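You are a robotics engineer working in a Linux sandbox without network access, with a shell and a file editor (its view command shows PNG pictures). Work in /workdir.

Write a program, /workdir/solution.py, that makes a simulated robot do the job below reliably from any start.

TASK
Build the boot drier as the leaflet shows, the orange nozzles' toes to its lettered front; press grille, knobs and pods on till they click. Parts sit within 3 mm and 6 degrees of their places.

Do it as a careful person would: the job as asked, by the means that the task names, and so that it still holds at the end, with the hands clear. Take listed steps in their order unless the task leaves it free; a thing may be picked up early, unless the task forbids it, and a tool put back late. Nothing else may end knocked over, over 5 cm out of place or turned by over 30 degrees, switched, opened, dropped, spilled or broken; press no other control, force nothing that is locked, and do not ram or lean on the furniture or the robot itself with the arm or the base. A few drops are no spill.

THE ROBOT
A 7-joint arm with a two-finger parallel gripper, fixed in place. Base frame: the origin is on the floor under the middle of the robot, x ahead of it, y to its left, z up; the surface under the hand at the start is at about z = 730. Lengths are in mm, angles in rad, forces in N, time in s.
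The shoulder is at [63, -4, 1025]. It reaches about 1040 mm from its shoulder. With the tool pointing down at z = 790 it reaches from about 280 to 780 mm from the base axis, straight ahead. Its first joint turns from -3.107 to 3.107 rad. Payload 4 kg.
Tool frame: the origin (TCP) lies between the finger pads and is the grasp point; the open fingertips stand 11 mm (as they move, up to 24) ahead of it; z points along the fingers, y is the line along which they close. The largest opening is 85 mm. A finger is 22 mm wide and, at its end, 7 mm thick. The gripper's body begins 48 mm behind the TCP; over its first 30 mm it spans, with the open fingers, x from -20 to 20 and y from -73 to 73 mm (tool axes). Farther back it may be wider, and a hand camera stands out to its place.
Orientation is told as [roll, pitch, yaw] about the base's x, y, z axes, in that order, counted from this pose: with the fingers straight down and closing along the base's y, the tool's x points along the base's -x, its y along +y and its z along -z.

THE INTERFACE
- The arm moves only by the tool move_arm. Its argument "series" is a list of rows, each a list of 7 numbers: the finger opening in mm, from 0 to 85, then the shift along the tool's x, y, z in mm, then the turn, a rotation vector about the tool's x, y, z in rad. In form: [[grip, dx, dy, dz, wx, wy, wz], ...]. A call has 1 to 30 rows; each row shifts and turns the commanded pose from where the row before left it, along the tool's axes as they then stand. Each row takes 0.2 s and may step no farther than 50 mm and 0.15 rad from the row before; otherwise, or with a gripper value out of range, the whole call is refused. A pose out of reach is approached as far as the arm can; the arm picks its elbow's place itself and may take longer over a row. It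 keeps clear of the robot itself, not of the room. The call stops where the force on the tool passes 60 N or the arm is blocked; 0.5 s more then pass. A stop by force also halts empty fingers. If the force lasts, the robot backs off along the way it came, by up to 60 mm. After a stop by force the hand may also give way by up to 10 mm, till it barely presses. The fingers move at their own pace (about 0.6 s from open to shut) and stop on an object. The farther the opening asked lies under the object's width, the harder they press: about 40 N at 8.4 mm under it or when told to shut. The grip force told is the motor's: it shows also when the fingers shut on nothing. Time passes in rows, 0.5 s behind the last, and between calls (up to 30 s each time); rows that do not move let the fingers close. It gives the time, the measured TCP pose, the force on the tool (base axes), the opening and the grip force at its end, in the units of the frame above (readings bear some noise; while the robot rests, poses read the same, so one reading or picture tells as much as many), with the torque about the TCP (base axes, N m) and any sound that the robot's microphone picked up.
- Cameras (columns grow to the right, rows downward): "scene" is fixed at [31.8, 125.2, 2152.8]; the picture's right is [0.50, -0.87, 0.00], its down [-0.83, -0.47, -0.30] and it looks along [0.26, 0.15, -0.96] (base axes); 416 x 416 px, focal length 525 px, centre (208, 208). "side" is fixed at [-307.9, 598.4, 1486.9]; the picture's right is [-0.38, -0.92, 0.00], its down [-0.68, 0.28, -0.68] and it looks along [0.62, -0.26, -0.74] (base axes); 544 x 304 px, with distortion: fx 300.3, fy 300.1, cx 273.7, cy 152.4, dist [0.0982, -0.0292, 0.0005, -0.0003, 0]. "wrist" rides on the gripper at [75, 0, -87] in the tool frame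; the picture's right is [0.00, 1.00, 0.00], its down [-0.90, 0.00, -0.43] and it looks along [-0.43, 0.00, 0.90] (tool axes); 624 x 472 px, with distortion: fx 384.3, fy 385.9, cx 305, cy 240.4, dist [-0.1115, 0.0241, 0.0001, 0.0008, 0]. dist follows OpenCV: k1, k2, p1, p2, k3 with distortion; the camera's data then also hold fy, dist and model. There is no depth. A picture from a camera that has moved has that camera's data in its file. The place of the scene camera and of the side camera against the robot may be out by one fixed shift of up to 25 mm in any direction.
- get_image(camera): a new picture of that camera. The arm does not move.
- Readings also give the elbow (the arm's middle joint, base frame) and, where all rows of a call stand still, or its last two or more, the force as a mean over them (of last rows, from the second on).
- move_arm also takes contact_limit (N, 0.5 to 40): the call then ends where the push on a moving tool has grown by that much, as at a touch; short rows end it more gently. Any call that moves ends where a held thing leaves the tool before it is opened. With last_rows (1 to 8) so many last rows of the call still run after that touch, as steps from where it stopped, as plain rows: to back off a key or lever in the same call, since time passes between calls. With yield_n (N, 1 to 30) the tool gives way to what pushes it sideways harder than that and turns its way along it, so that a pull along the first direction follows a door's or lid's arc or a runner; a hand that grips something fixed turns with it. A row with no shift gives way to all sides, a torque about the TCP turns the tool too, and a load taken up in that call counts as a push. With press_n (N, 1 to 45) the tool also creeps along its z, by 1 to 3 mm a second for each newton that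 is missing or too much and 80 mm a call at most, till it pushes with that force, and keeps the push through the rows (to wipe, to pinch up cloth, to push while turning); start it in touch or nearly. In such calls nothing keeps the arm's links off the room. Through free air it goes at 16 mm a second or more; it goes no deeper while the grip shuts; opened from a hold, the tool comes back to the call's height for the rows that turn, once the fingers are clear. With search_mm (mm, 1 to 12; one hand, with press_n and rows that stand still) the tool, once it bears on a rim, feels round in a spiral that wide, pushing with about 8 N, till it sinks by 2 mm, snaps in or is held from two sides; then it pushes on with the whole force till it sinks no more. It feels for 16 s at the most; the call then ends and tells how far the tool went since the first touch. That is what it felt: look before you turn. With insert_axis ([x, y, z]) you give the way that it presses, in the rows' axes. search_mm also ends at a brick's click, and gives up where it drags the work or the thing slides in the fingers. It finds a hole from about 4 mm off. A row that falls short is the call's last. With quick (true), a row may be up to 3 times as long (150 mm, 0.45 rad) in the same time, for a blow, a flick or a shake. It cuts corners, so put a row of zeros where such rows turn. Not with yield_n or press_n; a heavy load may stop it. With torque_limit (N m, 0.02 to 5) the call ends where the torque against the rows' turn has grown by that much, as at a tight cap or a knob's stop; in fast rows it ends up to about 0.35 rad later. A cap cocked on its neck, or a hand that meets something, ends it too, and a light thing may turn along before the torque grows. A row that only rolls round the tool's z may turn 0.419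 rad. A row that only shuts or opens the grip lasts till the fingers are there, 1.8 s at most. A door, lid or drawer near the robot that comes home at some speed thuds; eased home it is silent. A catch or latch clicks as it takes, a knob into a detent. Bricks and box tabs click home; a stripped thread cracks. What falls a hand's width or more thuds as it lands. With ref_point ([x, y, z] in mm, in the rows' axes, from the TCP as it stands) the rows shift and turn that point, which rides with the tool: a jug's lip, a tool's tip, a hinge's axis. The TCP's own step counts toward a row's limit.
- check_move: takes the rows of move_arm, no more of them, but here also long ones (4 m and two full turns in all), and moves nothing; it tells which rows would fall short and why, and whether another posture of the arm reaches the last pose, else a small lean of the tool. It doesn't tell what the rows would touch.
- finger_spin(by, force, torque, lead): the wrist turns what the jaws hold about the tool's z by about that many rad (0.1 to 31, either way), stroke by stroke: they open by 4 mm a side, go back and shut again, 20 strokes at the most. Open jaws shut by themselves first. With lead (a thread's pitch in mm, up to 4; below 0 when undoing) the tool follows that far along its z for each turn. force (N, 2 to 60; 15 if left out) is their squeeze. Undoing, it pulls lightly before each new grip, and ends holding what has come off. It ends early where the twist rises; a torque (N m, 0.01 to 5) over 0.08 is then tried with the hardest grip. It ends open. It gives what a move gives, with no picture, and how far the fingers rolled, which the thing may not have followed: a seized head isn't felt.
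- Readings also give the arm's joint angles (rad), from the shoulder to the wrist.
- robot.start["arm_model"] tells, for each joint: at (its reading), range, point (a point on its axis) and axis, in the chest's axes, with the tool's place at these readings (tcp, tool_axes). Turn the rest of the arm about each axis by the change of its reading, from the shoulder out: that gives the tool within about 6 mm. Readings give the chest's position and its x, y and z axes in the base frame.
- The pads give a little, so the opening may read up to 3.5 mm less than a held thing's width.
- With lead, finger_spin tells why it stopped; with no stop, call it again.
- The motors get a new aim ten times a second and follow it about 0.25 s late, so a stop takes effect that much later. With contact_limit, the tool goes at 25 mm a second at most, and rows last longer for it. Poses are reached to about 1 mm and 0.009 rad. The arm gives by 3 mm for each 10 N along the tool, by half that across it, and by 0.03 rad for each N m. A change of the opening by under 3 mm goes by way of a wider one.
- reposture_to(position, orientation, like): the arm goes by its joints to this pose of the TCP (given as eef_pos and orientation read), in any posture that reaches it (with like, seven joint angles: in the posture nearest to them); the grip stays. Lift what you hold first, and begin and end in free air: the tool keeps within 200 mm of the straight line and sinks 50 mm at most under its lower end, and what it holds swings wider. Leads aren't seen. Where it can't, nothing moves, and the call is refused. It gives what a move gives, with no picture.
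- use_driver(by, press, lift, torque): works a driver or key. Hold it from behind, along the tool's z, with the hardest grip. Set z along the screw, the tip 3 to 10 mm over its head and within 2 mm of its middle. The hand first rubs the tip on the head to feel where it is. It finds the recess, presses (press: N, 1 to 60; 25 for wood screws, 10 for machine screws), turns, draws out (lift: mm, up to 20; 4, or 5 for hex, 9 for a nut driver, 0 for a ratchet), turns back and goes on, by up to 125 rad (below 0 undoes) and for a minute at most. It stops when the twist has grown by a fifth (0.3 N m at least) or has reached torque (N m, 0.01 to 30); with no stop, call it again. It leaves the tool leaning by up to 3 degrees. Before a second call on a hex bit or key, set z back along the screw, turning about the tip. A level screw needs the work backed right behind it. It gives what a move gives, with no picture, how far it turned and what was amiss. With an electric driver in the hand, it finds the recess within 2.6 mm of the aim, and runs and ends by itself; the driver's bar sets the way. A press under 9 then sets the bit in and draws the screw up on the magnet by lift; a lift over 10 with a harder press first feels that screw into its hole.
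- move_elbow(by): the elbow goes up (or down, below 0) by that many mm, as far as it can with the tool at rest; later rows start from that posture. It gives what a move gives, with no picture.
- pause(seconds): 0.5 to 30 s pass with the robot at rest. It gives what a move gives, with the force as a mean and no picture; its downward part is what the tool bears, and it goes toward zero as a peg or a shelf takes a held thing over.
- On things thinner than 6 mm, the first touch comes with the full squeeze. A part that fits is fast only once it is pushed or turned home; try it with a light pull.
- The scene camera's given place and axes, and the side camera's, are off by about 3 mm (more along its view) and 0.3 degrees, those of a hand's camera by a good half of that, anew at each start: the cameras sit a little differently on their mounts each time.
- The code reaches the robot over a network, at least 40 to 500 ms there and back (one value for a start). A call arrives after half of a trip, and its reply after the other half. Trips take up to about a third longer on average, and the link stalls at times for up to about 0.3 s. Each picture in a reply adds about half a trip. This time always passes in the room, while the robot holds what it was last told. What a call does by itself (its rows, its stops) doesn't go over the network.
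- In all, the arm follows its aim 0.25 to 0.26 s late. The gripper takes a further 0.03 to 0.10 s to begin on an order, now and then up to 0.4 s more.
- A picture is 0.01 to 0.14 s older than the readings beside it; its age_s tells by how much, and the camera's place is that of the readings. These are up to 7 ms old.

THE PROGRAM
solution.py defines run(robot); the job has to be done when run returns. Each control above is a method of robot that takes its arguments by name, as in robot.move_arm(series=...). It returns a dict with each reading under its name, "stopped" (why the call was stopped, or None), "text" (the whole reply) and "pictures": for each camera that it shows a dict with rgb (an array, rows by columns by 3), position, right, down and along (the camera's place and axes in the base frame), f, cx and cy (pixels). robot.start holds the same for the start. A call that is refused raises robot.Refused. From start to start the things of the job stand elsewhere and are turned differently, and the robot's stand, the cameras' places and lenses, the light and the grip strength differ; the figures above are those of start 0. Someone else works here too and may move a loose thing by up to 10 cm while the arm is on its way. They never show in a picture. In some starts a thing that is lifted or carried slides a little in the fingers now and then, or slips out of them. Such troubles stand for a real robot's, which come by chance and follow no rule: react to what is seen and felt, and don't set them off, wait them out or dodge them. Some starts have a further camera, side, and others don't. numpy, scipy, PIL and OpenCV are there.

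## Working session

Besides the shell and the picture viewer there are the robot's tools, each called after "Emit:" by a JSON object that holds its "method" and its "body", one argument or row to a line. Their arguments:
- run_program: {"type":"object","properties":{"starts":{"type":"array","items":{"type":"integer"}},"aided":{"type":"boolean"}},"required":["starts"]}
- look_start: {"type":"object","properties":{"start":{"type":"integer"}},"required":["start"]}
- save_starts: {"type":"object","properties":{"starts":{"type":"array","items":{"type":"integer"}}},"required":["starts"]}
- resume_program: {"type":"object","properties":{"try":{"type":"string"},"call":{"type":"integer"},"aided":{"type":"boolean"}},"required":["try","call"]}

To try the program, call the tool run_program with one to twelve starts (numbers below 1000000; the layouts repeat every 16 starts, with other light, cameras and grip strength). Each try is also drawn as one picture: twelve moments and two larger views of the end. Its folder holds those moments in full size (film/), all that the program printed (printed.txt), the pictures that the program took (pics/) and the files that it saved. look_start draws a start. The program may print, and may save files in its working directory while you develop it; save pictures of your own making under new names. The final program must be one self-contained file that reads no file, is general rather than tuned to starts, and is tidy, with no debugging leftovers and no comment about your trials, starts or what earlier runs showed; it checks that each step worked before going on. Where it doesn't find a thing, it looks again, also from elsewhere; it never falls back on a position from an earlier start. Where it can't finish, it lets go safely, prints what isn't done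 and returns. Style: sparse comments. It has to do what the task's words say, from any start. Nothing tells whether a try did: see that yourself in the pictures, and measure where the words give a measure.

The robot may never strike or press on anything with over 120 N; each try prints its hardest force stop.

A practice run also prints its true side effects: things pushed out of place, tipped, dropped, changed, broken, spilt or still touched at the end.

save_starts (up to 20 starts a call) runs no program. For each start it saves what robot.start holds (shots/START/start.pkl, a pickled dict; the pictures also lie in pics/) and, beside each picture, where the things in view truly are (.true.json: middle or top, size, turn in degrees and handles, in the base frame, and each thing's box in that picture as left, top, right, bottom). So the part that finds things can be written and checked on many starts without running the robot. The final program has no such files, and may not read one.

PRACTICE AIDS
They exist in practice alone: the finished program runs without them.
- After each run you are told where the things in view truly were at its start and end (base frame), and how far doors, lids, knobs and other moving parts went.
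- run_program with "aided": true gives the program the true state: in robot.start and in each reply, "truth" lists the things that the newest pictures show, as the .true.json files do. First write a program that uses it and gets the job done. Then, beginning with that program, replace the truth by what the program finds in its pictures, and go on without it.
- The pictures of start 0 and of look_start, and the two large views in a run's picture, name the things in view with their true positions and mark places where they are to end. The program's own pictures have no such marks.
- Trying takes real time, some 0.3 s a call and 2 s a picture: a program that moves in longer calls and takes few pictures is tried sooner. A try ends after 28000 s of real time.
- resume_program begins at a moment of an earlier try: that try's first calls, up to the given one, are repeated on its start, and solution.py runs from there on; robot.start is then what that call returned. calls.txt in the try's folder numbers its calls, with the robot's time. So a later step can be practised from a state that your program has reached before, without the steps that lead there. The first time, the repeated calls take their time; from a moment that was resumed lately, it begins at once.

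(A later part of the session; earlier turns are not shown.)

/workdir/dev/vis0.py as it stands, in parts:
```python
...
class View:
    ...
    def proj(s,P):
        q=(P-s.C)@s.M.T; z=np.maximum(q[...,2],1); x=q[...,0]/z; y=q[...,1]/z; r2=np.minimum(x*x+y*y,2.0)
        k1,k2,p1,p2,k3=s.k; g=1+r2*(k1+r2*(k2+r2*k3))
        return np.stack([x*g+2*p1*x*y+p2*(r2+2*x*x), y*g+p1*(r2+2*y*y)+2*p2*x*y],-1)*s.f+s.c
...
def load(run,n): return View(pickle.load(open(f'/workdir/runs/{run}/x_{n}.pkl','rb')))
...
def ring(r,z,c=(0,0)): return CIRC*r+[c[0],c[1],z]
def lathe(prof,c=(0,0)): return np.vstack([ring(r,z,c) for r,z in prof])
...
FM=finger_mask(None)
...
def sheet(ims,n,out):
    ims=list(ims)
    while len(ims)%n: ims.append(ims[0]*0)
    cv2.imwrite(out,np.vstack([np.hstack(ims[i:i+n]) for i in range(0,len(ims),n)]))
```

View /workdir/v/a.png

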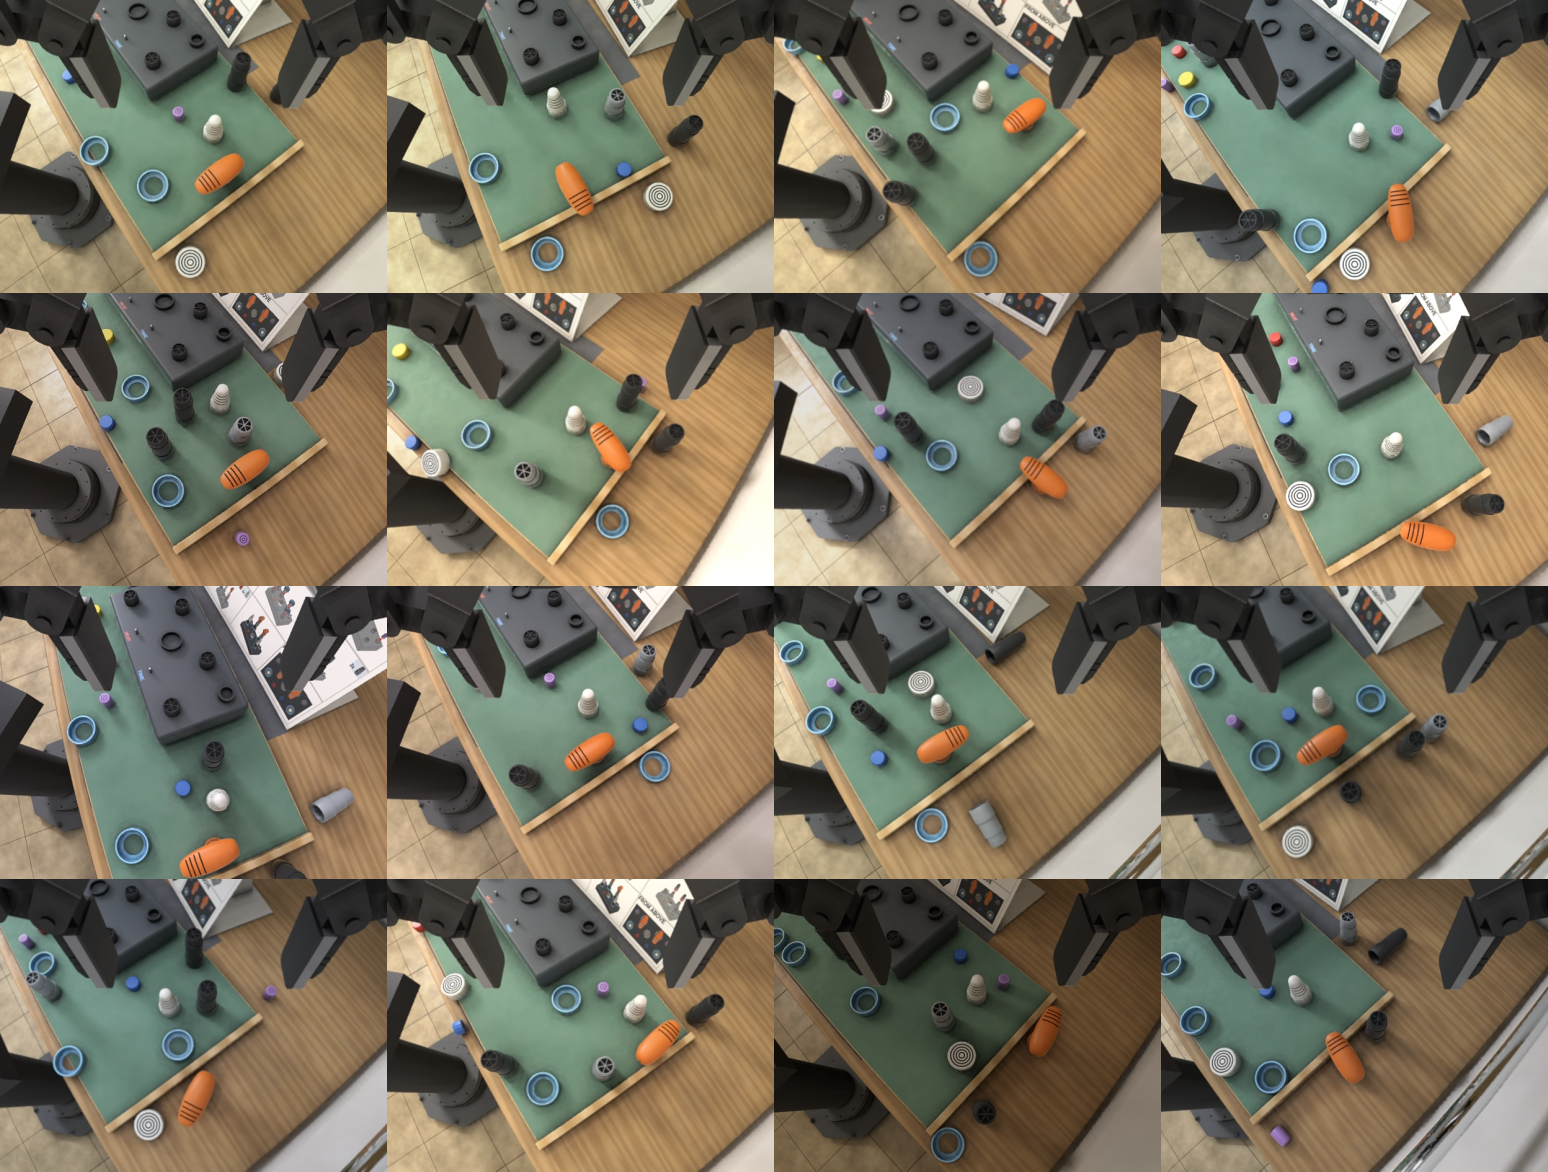

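```bash
cd /workdir/dev; cat > data.py <<'EOF'
import glob, json, pickle, numpy as np
RUNS={int(g.split('start')[-1]):g for g in glob.glob('/workdir/runs/00[78]_start*')}
def pics(s,pat='s'):
    return [pickle.load(open(f,'rb')) for f in sorted(glob.glob(f'{RUNS[s]}/x_{pat}[0-9].pkl'))]
def truth(s):
    al={}
    for c in ['scene','wrist','side']:
        for th in json.load(open(f'/workdir/shots/{s%16}/pics/000_{c}.true.json'))['things']: al[(th['name'],tuple(th['centre']))]=th
    return list(al.values())
SHORT={'black riser pipe':'riser','drip cup':'cup','grey extension pipe':'ext','boot nozzle':'boot','cone nozzle':'cone','air filter':'filter','scent pod':'pod'}
EOF
cat > t5.py <<'EOF'
from vis0 import *
from data import *
S={}
def add(k,x): S.setdefault(k,[]).append(x)
for s in sorted(RUNS):
    fe=[]
    for d in pics(s):
        v=View(d); im=cv2.GaussianBlur(v.rgb.astype(np.float32),(0,0),0.8); L=np.log(im+8)
        g=(L[...,1]-L[...,0]>0.15)&(L[...,1]-L[...,2]>0.03)&(im[...,1]>35)&(FM==0)
        ref=np.median(L[g],0); fe.append(ref)
        F=np.dstack([L[...,0]-L[...,1]-ref[0]+ref[1],L[...,2]-L[...,1]-ref[2]+ref[1],L.mean(2)-ref.mean()])
        add('felt',F[g][::200])
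        for t in truth(s):
            k=SHORT[t['name']]
            if t['tilt']: continue
            c=np.array(t['centre']); z0,z1=t['foot_top_z']; o=np.array([c[0],c[1],z0])
            P={'riser':lambda:lathe([(14,5),(11,90)]),'ext':lambda:lathe([(14,5),(11,70)]),'cone':lambda:lathe([(14,5),(6,76)]),'pod':lambda:lathe([(7,3),(7,29)]),'filter':lambda:lathe([(14,3),(14,15)]),'boot':lambda:lathe([(13,50),(13,60)]),'cup':lambda:ring(23.5,6)}[k]()+o
            uv=v.proj(P); m=np.zeros((472,624),np.uint8)
            if k=='cup': cv2.polylines(m,[uv.round().astype(np.int32)],True,1)
            else: cv2.fillConvexPoly(m,cv2.convexHull(uv.round().astype(np.int32)),1)
            if (m&FM).any() or m.sum()<60: continue
            add(k,F[m>0][::12])
        add('all',F[FM==0][::300])
    fe=np.array(fe); print(s,np.exp(fe.mean(0)).round()-8,(fe[:,0]-fe[:,1]).mean().round(2),(fe[:,2]-fe[:,1]).mean().round(2),'sd',(fe[:,0]-fe[:,1]).std().round(3),(fe[:,2]-fe[:,1]).std().round(3),fe.mean(1).std().round(2))
col=dict(all=(200,200,200),felt=(0,160,0),riser=(0,0,0),ext=(160,80,80),cone=(0,200,255),pod=(200,0,200),filter=(0,170,170),boot=(0,90,255),cup=(255,170,0))
im=np.full((700,1500,3),255,np.uint8)
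for k,c in col.items():
    X=np.vstack(S[k]); X=X[np.random.permutation(len(X))[:(40000 if k=='all' else 3000)]]
    print(k,np.percentile(X,[5,50,95],axis=0).T.round(2).tolist())
    for x in X:
        cv2.circle(im,(int(200+x[0]*400),int(350-x[1]*330)),0,c,-1); cv2.circle(im,(int(950+x[0]*400),int(300-x[2]*200)),0,c,-1)
cv2.imwrite('../v/a.png',im)
EOF
python3 t5.py
```

```text
16 [116. 148. 122.] -0.23 -0.18 sd 0.003 0.006 0.05
17 [115. 146. 120.] -0.23 -0.19 sd 0.003 0.004 0.02
18 [111. 137. 111.] -0.2 -0.2 sd 0.004 0.001 0.05
19 [120. 156. 138.] -0.25 -0.12 sd 0.007 0.006 0.07
20 [102. 124. 107.] -0.18 -0.14 sd 0.004 0.006 0.1
21 [134. 160. 132.] -0.17 -0.19 sd 0.004 0.005 0.08
22 [109. 137. 120.] -0.21 -0.12 sd 0.004 0.004 0.04
23 [125. 155. 132.] -0.2 -0.15 sd 0.004 0.004 0.03
24 [110. 139. 126.] -0.22 -0.09 sd 0.003 0.002 0.06
25 [117. 145. 126.] -0.2 -0.13 sd 0.003 0.003 0.05
26 [109. 140. 119.] -0.23 -0.15 sd 0.003 0.007 0.04
27 [ 96. 126. 111.] -0.25 -0.12 sd 0.007 0.001 0.07
28 [ 96. 125. 114.] -0.25 -0.09 sd 0.003 0.003 0.06
29 [128. 160. 135.] -0.21 -0.16 sd 0.003 0.005 0.06
30 [65. 80. 62.] -0.17 -0.22 sd 0.004 0.002 0.07
31 [ 98. 127. 113.] -0.24 -0.1 sd 0.003 0.004 0.08
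all [[-0.01, 0.23, 0.45], [-0.21, 0.0, 0.17], [-0.75, 0.01, 0.57]]
felt [[-0.02, 0.0, 0.03], [-0.02, 0.0, 0.03], [-0.4, -0.0, 0.15]]
riser [[0.11, 0.21, 0.27], [0.04, 0.12, 0.16], [-1.31, -0.93, -0.62]]
ext [[0.14, 0.2, 0.23], [0.09, 0.15, 0.17], [-0.93, -0.2, 0.21]]
cone [[0.19, 0.23, 0.26], [0.04, 0.09, 0.14], [-0.18, 0.32, 0.65]]
pod [[0.2, 0.41, 0.45], [0.25, 0.45, 0.51], [-0.69, 0.17, 0.39]]
filter [[0.21, 0.3, 0.33], [-0.73, -0.62, -0.39], [-0.34, 0.32, 0.4]]
boot [[0.53, 0.72, 0.82], [-0.58, -0.4, -0.17], [-0.23, 0.07, 0.29]]
cup [[-0.2, -0.08, 0.01], [0.21, 0.3, 0.37], [-0.5, 0.06, 0.42]]
```

View /workdir/v/a.png

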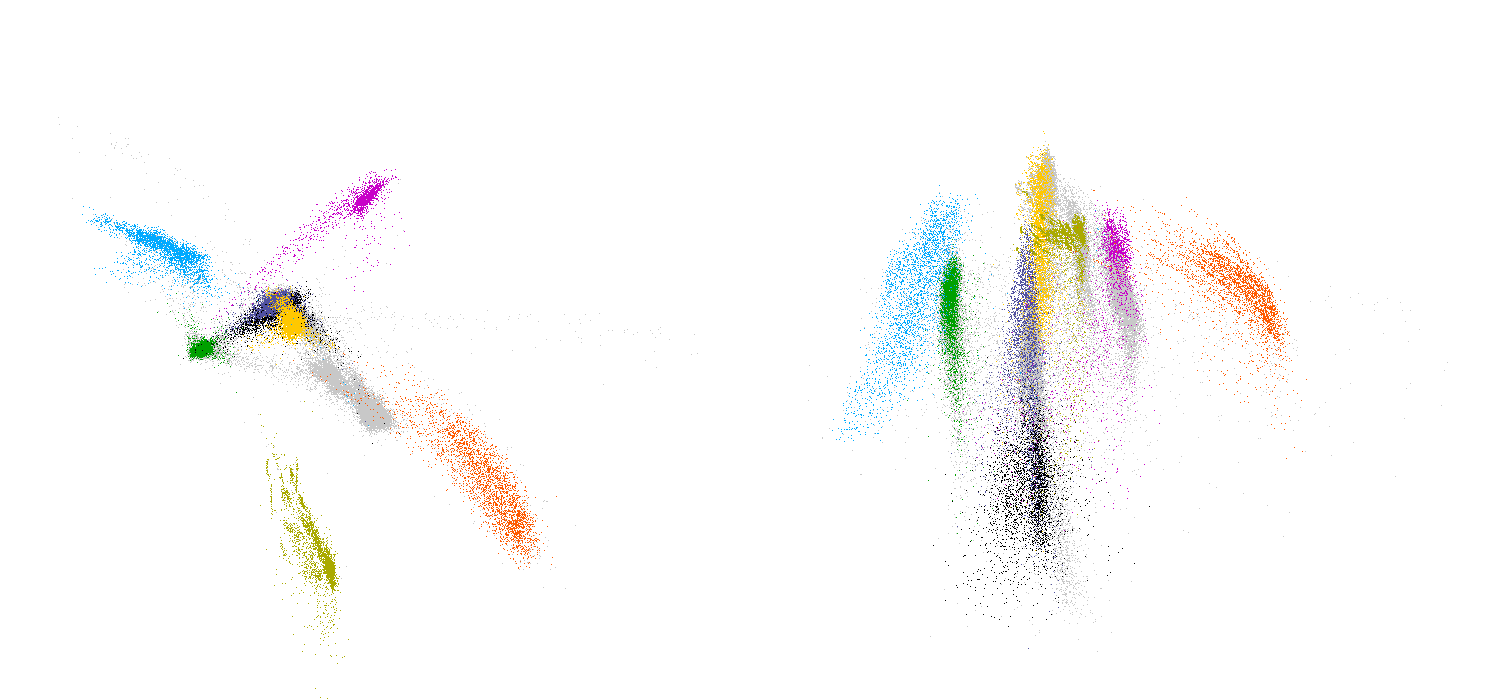

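```bash
cd /workdir; ls; ls dev runs
```

```text
dev
pics
runs
shots
solution.py
start0
v
dev:
base0.pkl
data.py
lib0.py
t1.py
t2.py
t3.py
t4.py
t5.py
vis0.py

runs:
002_start8
003_start0
004_start0
005_start0
006_start0
007_start16
007_start17
007_start18
007_start19
008_start20
008_start21
008_start22
008_start23
008_start24
008_start25
008_start26
008_start27
008_start28
008_start29
008_start30
008_start31
```

```bash
cd /workdir; cat dev/lib0.py; echo ------; cat dev/vis0.py; echo -----; cat dev/data.py
```

```text
import time, pickle
import numpy as np, cv2
from scipy.spatial.transform import Rotation as Rot
R0 = np.diag([-1.0, 1.0, -1.0])
def rot_of(rpy): return Rot.from_euler('xyz', rpy).as_matrix() @ R0
def down(yaw, tilt=0.0):
    return Rot.from_euler('z', yaw).as_matrix() @ Rot.from_euler('y', -tilt).as_matrix() @ R0
class Arm:
    def __init__(s, robot):
        s.r = robot; s.take(robot.start); s.grip = 85.0; s.log=[]
    def take(s, rep):
        s.rep = rep; s.p = np.array(rep['eef_pos'], float); s.R = rot_of(rep['orientation'])
    def rows(s, p, R, grip=None, step=45.0, p0=None, R0_=None):
        g = s.grip if grip is None else grip
        p0 = s.p if p0 is None else p0; Ra = s.R if R0_ is None else R0_
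        w = Rot.from_matrix(Ra.T @ R).as_rotvec(); d = np.array(p, float) - p0
        n = int(max(1, np.ceil(np.linalg.norm(d) / step), np.ceil(np.linalg.norm(w) / 0.14)))
        out = []
        for i in range(n):
            Ri = Ra @ Rot.from_rotvec(w * i / n).as_matrix()
            out.append([float(g), *map(float, Ri.T @ d / n), *map(float, w / n)])
        return out
    def go(s, p, R=None, grip=None, step=45.0, **kw):
        R = s.R if R is None else R
        rows = s.rows(p, R, grip, step)
        if grip is not None: s.grip = grip
        for i in range(0, len(rows), 30):
            t=time.time(); rep = s.r.move_arm(series=rows[i:i+30], **kw); s.take(rep)
        print('go', np.round(p,1), '->', s.p, 'ang err %.4f'%Rot.from_matrix(s.R.T@R).magnitude(), rep['stopped'], 'q',rep['joint angles'], 'F', rep['ft_force'], 'op', rep['opening'], rep['finger_force'], list(rep.get('pictures',{})), 't',rep['t'])
        return rep
    def shot(s, name, cam='wrist'):
        rep = s.r.get_image(camera=cam)
        d = dict(rep['pictures'][cam]); d['rgb']=np.array(d['rgb']); d['tcp']=s.p.copy(); d['R']=s.R.copy(); d['truth']=rep.get('truth')
        pickle.dump(d, open(f'x_{name}.pkl','wb'))
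        return d
CAM = np.array([75.0, 0, -87])
def cam_pose(target, dist, yaw, tilt):
    R = down(yaw, tilt); a = R @ np.array([-0.43, 0, 0.903])
    return np.array(target) - a*dist - R @ CAM, R
------
import numpy as np, cv2, pickle
from scipy.spatial.transform import Rotation as Rot
from scipy.optimize import least_squares
from scipy.ndimage import map_coordinates
class View:
    def __init__(s, d):
        s.rgb=d['rgb']; s.C0=np.array(d['position'],float)
        M=np.array([d['right'],d['down'],d['along']],float); u,_,vt=np.linalg.svd(M); s.M0=u@vt
        s.f=np.array([d['f'],d.get('fy',d['f'])]); s.c=np.array([d['cx'],d['cy']]); s.k=np.array(d.get('dist',[0]*5),float)
        s.cal(np.zeros(6)); s.d=d
        s.img=cv2.GaussianBlur(s.rgb.astype(np.float32),(0,0),0.6)
    def cal(s,e):
        s.C=s.C0+s.M0.T@e[:3]; s.M=Rot.from_rotvec(e[3:6]/1000).as_matrix()@s.M0
    def proj(s,P):
        q=(P-s.C)@s.M.T; z=np.maximum(q[...,2],1); x=q[...,0]/z; y=q[...,1]/z; r2=np.minimum(x*x+y*y,2.0)
        k1,k2,p1,p2,k3=s.k; g=1+r2*(k1+r2*(k2+r2*k3))
        return np.stack([x*g+2*p1*x*y+p2*(r2+2*x*x), y*g+p1*(r2+2*y*y)+2*p2*x*y],-1)*s.f+s.c
    def ray(s,uv):
        K=np.array([[s.f[0],0,s.c[0]],[0,s.f[1],s.c[1]],[0,0,1]])
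        n=cv2.undistortPointsIter(np.array(uv,float).reshape(-1,1,2),K,s.k,None,None,(3,30,1e-9)).reshape(-1,2)
        return np.c_[n,np.ones(len(n))]@s.M
    def onplane(s,uv,z):
        d=s.ray(uv); return s.C+d*((z-s.C[2])/d[:,2])[:,None]
def load(run,n): return View(pickle.load(open(f'/workdir/runs/{run}/x_{n}.pkl','rb')))
def ortho(v,o,u,w,us,ws):
    P=o+us[None,:,None]*u+ws[:,None,None]*w
    m=v.proj(P).astype(np.float32); return cv2.remap(v.rgb,m[...,0],m[...,1],cv2.INTER_CUBIC)

N=64
A=np.arange(N)*2*np.pi/N; CIRC=np.c_[np.cos(A),np.sin(A),np.zeros(N)]
def ring(r,z,c=(0,0)): return CIRC*r+[c[0],c[1],z]
def lathe(prof,c=(0,0)): return np.vstack([ring(r,z,c) for r,z in prof])
def finger_mask(v):
    m=np.zeros((472,624),np.uint8)
    cv2.fillPoly(m,[np.array([[0,385],[60,372],[95,335],[135,290],[170,290],[185,340],[180,445],[140,445],[120,472],[0,472]]),np.array([[624,385],[555,372],[520,335],[475,290],[435,290],[425,340],[430,445],[470,445],[490,472],[624,472]])],1)
    return m
FM=finger_mask(None)
def contour(v,pieces,curves,step=3.0,union=True):
    """returns list of (kind,idx,i,j,t), normals"""
    hulls=[];out=[]
    for P in pieces:
        uv=v.proj(P); h=cv2.convexHull(uv.astype(np.float32),returnPoints=False)[:,0]; hulls.append((uv,h))
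    base=np.cumsum([0]+[len(P) for P in pieces+curves]); I=[];J=[];T=[];Nn=[]
    for k,P in enumerate(pieces+curves):
        if k<len(pieces): uv,h=hulls[k]
        else: uv=v.proj(P);h=np.arange(len(P))
        a=h;b=np.roll(h,-1);e=uv[b]-uv[a];L=np.hypot(*e.T)+1e-9;cs=np.r_[0,np.cumsum(L)]
        if cs[-1]>5000: continue
        s=np.arange(0,cs[-1],step); seg=np.searchsorted(cs,s,'right')-1; t=(s-cs[seg])/L[seg]
        p=uv[a[seg]]+e[seg]*t[:,None]; n=np.c_[e[seg,1],-e[seg,0]]/L[seg,None]
        n*=np.sign(((p-uv[h].mean(0))*n).sum(1))[:,None]
        ok=(p[:,0]>8)&(p[:,0]<615)&(p[:,1]>8)&(p[:,1]<463)
        ok[ok]&=FM[p[ok,1].astype(int),p[ok,0].astype(int)]==0
        if k<len(pieces):
            for m,(uv2,h2) in enumerate(hulls):
                if m==k: continue
                poly=uv2[h2].astype(np.float32)
                if (poly.min(0)>p.max(0)+2).any() or (poly.max(0)<p.min(0)-2).any(): continue
                ok&=np.array([cv2.pointPolygonTest(poly,(float(x),float(y)),True)<-0.5 for x,y in p])
        I+=list(base[k]+a[seg][ok]);J+=list(base[k]+b[seg][ok]);T+=list(t[ok]);Nn+=list(n[ok])
    return np.array(I,int),np.array(J,int),np.array(T),np.array(Nn).reshape(-1,2)
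def edges(v,p,n,rng,minG=3):
    s=np.arange(-rng-1,rng+1.01,0.25); tg=np.c_[-n[:,1],n[:,0]]
    acc=0
    for o in (-1,0,1):
        q=(p+tg*o)[:,None]+s[None,:,None]*n[:,None]
        acc=acc+np.stack([map_coordinates(v.img[...,c],[q[...,1],q[...,0]],order=1,mode='nearest') for c in range(3)],-1)/3
    g=np.linalg.norm(acc[:,8:]-acc[:,:-8],axis=2)/2; s=s[4:-4]
    k=(g*np.exp(-0.5*(s/rng/0.8)**2)).argmax(1); gm=g[np.arange(len(k)),k]
    w=np.maximum(g-0.7*gm[:,None],0)*(np.abs(s-s[k][:,None])<1.5)
    return (w*s).sum(1)/(w.sum(1)+1e-9), gm>minG
def fit(build,x0,views,sig,cal=None,calsig=None,rngs=(8,5,3,2,2),minG=3,verbose=True):
    names=list(x0); x=np.array([x0[k] for k in names],float); sg=np.array([sig.get(k,sig['*']) for k in names])
    cal=np.zeros(6) if cal is None else cal.copy(); cal0=cal.copy(); cs=np.full(6,1e-4) if calsig is None else np.array(calsig); xi=x.copy()
    for rng in rngs:
        pcs,cur=build(dict(zip(names,x))); P=np.vstack(pcs+cur); obs=[]
        for v in views:
            v.cal(cal); I,J,T,n=contour(v,pcs,cur)
            if len(I)==0: continue
            p=v.proj(P[I]*(1-T[:,None])+P[J]*T[:,None]); d,ok=edges(v,p,n,rng,minG)
            obs.append((v,I[ok],J[ok],T[ok,None],n[ok],(p+n*d[:,None])[ok]))
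        def res(y):
            pcs,cur=build(dict(zip(names,y[6:]))); P=np.vstack(pcs+cur); r=[]
            for v,I,J,T,n,q in obs:
                v.cal(y[:6]); r.append(((v.proj(P[I]*(1-T)+P[J]*T)-q)*n).sum(1))
            return np.concatenate(r)
        y=np.r_[cal,x]
        for it in range(4):
            r=res(y); Jm=np.stack([(res(y+np.eye(len(y))[i]*1e-3)-r)/1e-3 for i in range(len(y))],1)
            w=1/(1+(r/(rng/4))**2)**2
            Pr=np.diag(1/np.r_[cs,sg]**2); H=Jm.T@(Jm*w[:,None])+Pr
            y=y-np.linalg.solve(H,Jm.T@(w*r)+Pr@(y-np.r_[cal0,xi]))
        cal=y[:6];x=y[6:]; r=res(y)
    sd=np.sqrt(np.diag(np.linalg.inv(H)))
    if verbose: print('n',len(r),'med',np.median(np.abs(r)).round(2),'cal',cal.round(2),'\n ',', '.join(f'{k}={a:.2f}({b:.2f})' for k,a,b in zip(names,x,sd[6:])))
    return dict(zip(names,x)),cal
def draw(v,pcs,cur,size=400,pad=12,box=None):
    P=np.vstack(pcs+cur); I,J,T,n=contour(v,pcs,cur,2.0); p=v.proj(P[I]*(1-T[:,None])+P[J]*T[:,None])
    if len(p)==0: return np.zeros((size,size,3),np.uint8)
    c=(p.max(0)+p.min(0))/2; h=(p.max(0)-p.min(0)).max()/2+pad; k=size/2/h
    im=cv2.warpAffine(v.rgb[...,::-1].copy(),np.array([[-k,0,size/2+k*c[0]],[0,-k,size/2+k*c[1]]]),(size,size),flags=cv2.INTER_CUBIC)
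    for q in size/2-(p-c)*k: cv2.circle(im,tuple(np.round(q).astype(int)),1,(255,0,255),-1)
    return im
def sheet(ims,n,out):
    ims=list(ims)
    while len(ims)%n: ims.append(ims[0]*0)
    cv2.imwrite(out,np.vstack([np.hstack(ims[i:i+n]) for i in range(0,len(ims),n)]))
-----
import glob, json, pickle, numpy as np
RUNS={int(g.split('start')[-1]):g for g in glob.glob('/workdir/runs/00[78]_start*')}
def pics(s,pat='s'):
    return [pickle.load(open(f,'rb')) for f in sorted(glob.glob(f'{RUNS[s]}/x_{pat}[0-9].pkl'))]
def truth(s):
    al={}
    for c in ['scene','wrist','side']:
        for th in json.load(open(f'/workdir/shots/{s%16}/pics/000_{c}.true.json'))['things']: al[(th['name'],tuple(th['centre']))]=th
    return list(al.values())
SHORT={'black riser pipe':'riser','drip cup':'cup','grey extension pipe':'ext','boot nozzle':'boot','cone nozzle':'cone','air filter':'filter','scent pod':'pod'}
```

View /workdir/start0/pics/000_side.png

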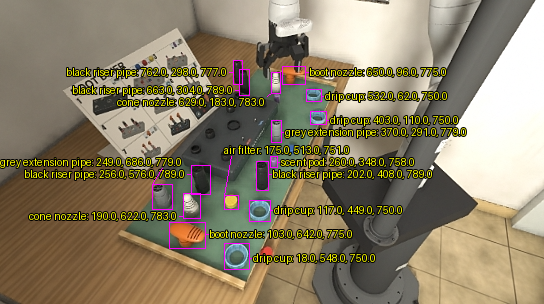

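```bash
cd /workdir; cat solution.py | tail -60; ls runs/006_start0 runs/008_start20 runs/004_start0; ls v | head -80; cat dev/t4.py; cat dev/t5.py
```

```text
R0 = np.diag([-1.0, 1.0, -1.0])
def rot_of(rpy): return Rot.from_euler('xyz', rpy).as_matrix() @ R0
def down(yaw, tilt=0.0):
    return Rot.from_euler('z', yaw).as_matrix() @ Rot.from_euler('y', -tilt).as_matrix() @ R0
class Arm:
    def __init__(s, robot):
        s.r = robot; s.take(robot.start); s.grip = 85.0; s.log=[]
    def take(s, rep):
        s.rep = rep; s.p = np.array(rep['eef_pos'], float); s.R = rot_of(rep['orientation'])
    def rows(s, p, R, grip=None, step=45.0, p0=None, R0_=None):
        g = s.grip if grip is None else grip
        p0 = s.p if p0 is None else p0; Ra = s.R if R0_ is None else R0_
        w = Rot.from_matrix(Ra.T @ R).as_rotvec(); d = np.array(p, float) - p0
        n = int(max(1, np.ceil(np.linalg.norm(d) / step), np.ceil(np.linalg.norm(w) / 0.14)))
        out = []
        for i in range(n):
            Ri = Ra @ Rot.from_rotvec(w * i / n).as_matrix()
            out.append([float(g), *map(float, Ri.T @ d / n), *map(float, w / n)])
        return out
    def go(s, p, R=None, grip=None, step=45.0, **kw):
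        R = s.R if R is None else R
        rows = s.rows(p, R, grip, step)
        if grip is not None: s.grip = grip
        for i in range(0, len(rows), 30):
            t=time.time(); rep = s.r.move_arm(series=rows[i:i+30], **kw); s.take(rep)
        print('go', np.round(p,1), '->', s.p, 'ang err %.4f'%Rot.from_matrix(s.R.T@R).magnitude(), rep['stopped'], 'q',rep['joint angles'], 'F', rep['ft_force'], 'op', rep['opening'], rep['finger_force'], list(rep.get('pictures',{})), 't',rep['t'])
        return rep
    def shot(s, name, cam='wrist'):
        rep = s.r.get_image(camera=cam)
        d = dict(rep['pictures'][cam]); d['rgb']=np.array(d['rgb']); d['tcp']=s.p.copy(); d['R']=s.R.copy(); d['truth']=rep.get('truth')
        pickle.dump(d, open(f'x_{name}.pkl','wb'))
        return d
CAM = np.array([75.0, 0, -87])
def cam_pose(target, dist, yaw, tilt):
    R = down(yaw, tilt); a = R @ np.array([-0.43, 0, 0.903])
    return np.array(target) - a*dist - R @ CAM, R
def run(robot):
    a = Arm(robot); p=robot.start['pictures']['scene']
    im=cv2.GaussianBlur(np.array(p['rgb']).astype(np.float32),(0,0),1)+4
    m=(im[...,1]>1.15*im[...,0])&(im[...,1]>1.05*im[...,2])&(im[...,1]>40)
    v,u=np.nonzero(cv2.erode(m.astype(np.uint8),np.ones((3,3))))
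    d=p['along']+np.outer((u-p['cx'])/p['f'],p['right'])+np.outer((v-p['cy'])/p['f'],p['down'])
    P=p['position']+d*((742-p['position'][2])/d[:,2])[:,None]; P=P[np.hypot(P[:,0]-60,P[:,1])<900]
    az=np.arctan2(P[:,1],P[:,0]-60); lo,hi=np.percentile(az,[0.5,99.5])
    pickle.dump({k:(np.array(v) if k=='rgb' else v) for k,v in p.items()},open('x_scene.pkl','wb'))
    def pose(az,psi,r=560,z=1100): return np.array([60+r*np.cos(az),r*np.sin(az),z]), down(az+psi,-0.15)
    az0=np.arctan2(a.p[1],a.p[0]-60); psi0=(-az0)%(2*np.pi); k=0
    azs=np.linspace(lo+0.2,hi-0.2,5)
    cur=(az0,psi0,np.hypot(a.p[0]-60,a.p[1]))
    for az,psi in [(x,np.pi/2) for x in azs]+[(x,1.5*np.pi) for x in azs[::-1]]:
        n=int(max(abs(az-cur[0])/0.3,abs(psi-cur[1])/1.0))+1; rows=[]; p0,Ra=a.p,a.R
        for t in np.arange(1,n+1)/n:
            p1,R1=pose(cur[0]+t*(az-cur[0]),cur[1]+t*(psi-cur[1]),cur[2]+t*(560-cur[2])); rows+=a.rows(p1,R1,85,48,p0,Ra); p0,Ra=p1,R1
        for i in range(0,len(rows),30): rep=robot.move_arm(series=rows[i:i+30]); a.take(rep)
        if rep['stopped']: print(k,rep['stopped'])
        cur=(az,psi,560); a.shot(f's{k}'); k+=1
    (cx,cy),_,_=cv2.minAreaRect(P[:,:2].astype(np.float32)); c=np.array([cx,cy,796.]); az=np.arctan2(cy,cx-60); c[:2]+=60*np.array([np.cos(az),np.sin(az)])
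    for k,psi in enumerate((1.5*np.pi,np.pi,np.pi/2)):
        p1,R1=cam_pose(c,300,az+psi,0.0); rows=a.rows(p1,R1,85,48)+[[85,0,0,0,0,0,0]]
        a.take(robot.move_arm(series=rows)); a.shot(f'b{k}')
runs/004_start0:
calls.txt
film
film.png
pics
printed.txt
solution.py
x_base0.pkl
x_base1.pkl
x_base2.pkl
x_base3.pkl
x_base4.pkl
x_base5.pkl
x_base6.pkl
x_base7.pkl
x_boot0.pkl
x_boot1.pkl
x_boot2.pkl
x_boot3.pkl
x_boot4.pkl
x_boot5.pkl
x_cup0.pkl
x_cup1.pkl
x_gr0.pkl
x_gr1.pkl
x_pod0.pkl
x_pod1.pkl
x_riser0.pkl
x_riser1.pkl

runs/006_start0:
calls.txt
film
film.png
pics
printed.txt
solution.py
x_blue_above.pkl
x_blue_done.pkl
x_blue_held.pkl
x_blue_in.pkl
x_blue_over.pkl
x_blue_shut.pkl
x_boot_above.pkl
x_boot_done.pkl
x_boot_held.pkl
x_boot_in.pkl
x_boot_over.pkl
x_boot_shut.pkl
x_cone_above.pkl
x_cone_done.pkl
x_cone_held.pkl
x_cone_in.pkl
x_cone_over.pkl
x_cone_shut.pkl
x_cup_above.pkl
x_cup_done.pkl
x_cup_held.pkl
x_cup_in.pkl
x_cup_over.pkl
x_cup_shut.pkl
x_end.pkl
x_ext_above.pkl
x_ext_done.pkl
x_ext_held.pkl
x_ext_in.pkl
x_ext_over.pkl
x_ext_shut.pkl
x_filter_above.pkl
x_filter_done.pkl
x_filter_held.pkl
x_filter_in.pkl
x_filter_over.pkl
x_filter_shut.pkl
x_grille_above.pkl
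x_grille_done.pkl
x_grille_held.pkl
x_grille_in.pkl
x_grille_over.pkl
x_grille_shut.pkl
x_pod_above.pkl
x_pod_done.pkl
x_pod_held.pkl
x_pod_in.pkl
x_pod_over.pkl
x_pod_shut.pkl
x_riser2_above.pkl
x_riser2_done.pkl
x_riser2_held.pkl
x_riser2_in.pkl
x_riser2_over.pkl
x_riser2_shut.pkl
x_riser_above.pkl
x_riser_done.pkl
x_riser_held.pkl
x_riser_in.pkl
x_riser_over.pkl
x_riser_shut.pkl

runs/008_start20:
calls.txt
film
film.png
pics
printed.txt
solution.py
x_b0.pkl
x_b1.pkl
x_b2.pkl
x_s0.pkl
x_s1.pkl
x_s2.pkl
x_s3.pkl
x_s4.pkl
x_s5.pkl
x_s6.pkl
x_s7.pkl
x_s8.pkl
x_s9.pkl
x_scene.pkl
a.png
b.png
c.png
scene0.png
scene1.png
scene2.png
scene3.png
wrist0.png
wrist1.png
wrist2.png
wrist3.png
from vis0 import *
import glob
V={n:load('004_start0',n) for n in [f.split('x_')[1][:-4] for f in glob.glob('../runs/004_start0/x_*.pkl')]}
_,cal=pickle.load(open('base0.pkl','rb'))
for v in V.values(): v.cal(cal)
T=np.array([0,0.03,0.1,0.22,0.4,0.6,0.78,0.9,0.97,1])
def mk(q):
    head=[]
    for i,t in enumerate(T):
        head.append(np.c_[np.full(N,q['x0']+t*96),CIRC[:,0]*q[f'w{i}'],q[f'z{i}']+CIRC[:,1]*q[f'h{i}']])
    return [lathe([(19.5,0),(19.5,25)]),lathe([(q['r'],25),(q['r'],50)]),np.vstack(head)]
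x0=dict(x=659,y=105,z=741.4,yaw=-135,r=17.5,x0=-35, x2=112,y2=651,yaw2=-135,lx=150,ly=700,lz=761,a=0,b=0,c=0)
for i,(w,h,z) in enumerate(zip([4,10,15,18.5,20.5,20,17.5,14,9,4],[3,7,11,13.5,14,12.5,10,7.5,4.5,2],[53,53,53,53,53,52,51,50,50,50])): x0.update({f'w{i}':w,f'h{i}':h,f'z{i}':z})
def build(q):
    R=Rot.from_euler('z',q['yaw'],degrees=True).as_matrix(); return [p@R.T+[q['x'],q['y'],q['z']] for p in mk(q)],[]
vs=['boot3','boot4','boot5','gr0','gr1']
for k in 'x2 y2 yaw2 lx ly lz a b c'.split(): x0.pop(k)
q,_=fit(build,x0,[V[n] for n in vs+['riser1','pod1']],{'*':2,'z':.1},cal,rngs=(10,8,6,4,3,2,2,2),minG=5,verbose=False)
print({k:round(v,1) for k,v in q.items() if len(k)!=2 or k=='x0'})
for a in 'whz': print(a,[round(float(q[f'{a}{i}']),1) for i in range(10)])
sheet([draw(V[n],*build(q),400,6) for n in vs+['pod1']],3,'../v/a.png')
from vis0 import *
from data import *
S={}
def add(k,x): S.setdefault(k,[]).append(x)
for s in sorted(RUNS):
    fe=[]
    for d in pics(s):
        v=View(d); im=cv2.GaussianBlur(v.rgb.astype(np.float32),(0,0),0.8); L=np.log(im+8)
        g=(L[...,1]-L[...,0]>0.15)&(L[...,1]-L[...,2]>0.03)&(im[...,1]>35)&(FM==0)
        ref=np.median(L[g],0); fe.append(ref)
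        F=np.dstack([L[...,0]-L[...,1]-ref[0]+ref[1],L[...,2]-L[...,1]-ref[2]+ref[1],L.mean(2)-ref.mean()])
        add('felt',F[g][::200])
        for t in truth(s):
            k=SHORT[t['name']]
            if t['tilt']: continue
            c=np.array(t['centre']); z0,z1=t['foot_top_z']; o=np.array([c[0],c[1],z0])
            P={'riser':lambda:lathe([(14,5),(11,90)]),'ext':lambda:lathe([(14,5),(11,70)]),'cone':lambda:lathe([(14,5),(6,76)]),'pod':lambda:lathe([(7,3),(7,29)]),'filter':lambda:lathe([(14,3),(14,15)]),'boot':lambda:lathe([(13,50),(13,60)]),'cup':lambda:ring(23.5,6)}[k]()+o
            uv=v.proj(P); m=np.zeros((472,624),np.uint8)
            if k=='cup': cv2.polylines(m,[uv.round().astype(np.int32)],True,1)
            else: cv2.fillConvexPoly(m,cv2.convexHull(uv.round().astype(np.int32)),1)
            if (m&FM).any() or m.sum()<60: continue
            add(k,F[m>0][::12])
        add('all',F[FM==0][::300])
    fe=np.array(fe); print(s,np.exp(fe.mean(0)).round()-8,(fe[:,0]-fe[:,1]).mean().round(2),(fe[:,2]-fe[:,1]).mean().round(2),'sd',(fe[:,0]-fe[:,1]).std().round(3),(fe[:,2]-fe[:,1]).std().round(3),fe.mean(1).std().round(2))
col=dict(all=(200,200,200),felt=(0,160,0),riser=(0,0,0),ext=(160,80,80),cone=(0,200,255),pod=(200,0,200),filter=(0,170,170),boot=(0,90,255),cup=(255,170,0))
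im=np.full((700,1500,3),255,np.uint8)
for k,c in col.items():
    X=np.vstack(S[k]); X=X[np.random.permutation(len(X))[:(40000 if k=='all' else 3000)]]
    print(k,np.percentile(X,[5,50,95],axis=0).T.round(2).tolist())
    for x in X:
        cv2.circle(im,(int(200+x[0]*400),int(350-x[1]*330)),0,c,-1); cv2.circle(im,(int(950+x[0]*400),int(300-x[2]*200)),0,c,-1)
cv2.imwrite('../v/a.png',im)
```

```bash
cd /workdir/dev; cat > t6.py <<'E'
from vis0 import *
from data import *
import sys
s=int(sys.argv[1])
P=pics(s)
ims=[p['rgb'][::-1,::-1,::-1].copy() for p in P]
sheet([ims[i] for i in (0,1,2,3,4,9)],3,'../v/a.png')
E
python t6.py 26
```

```text
(no output)
```

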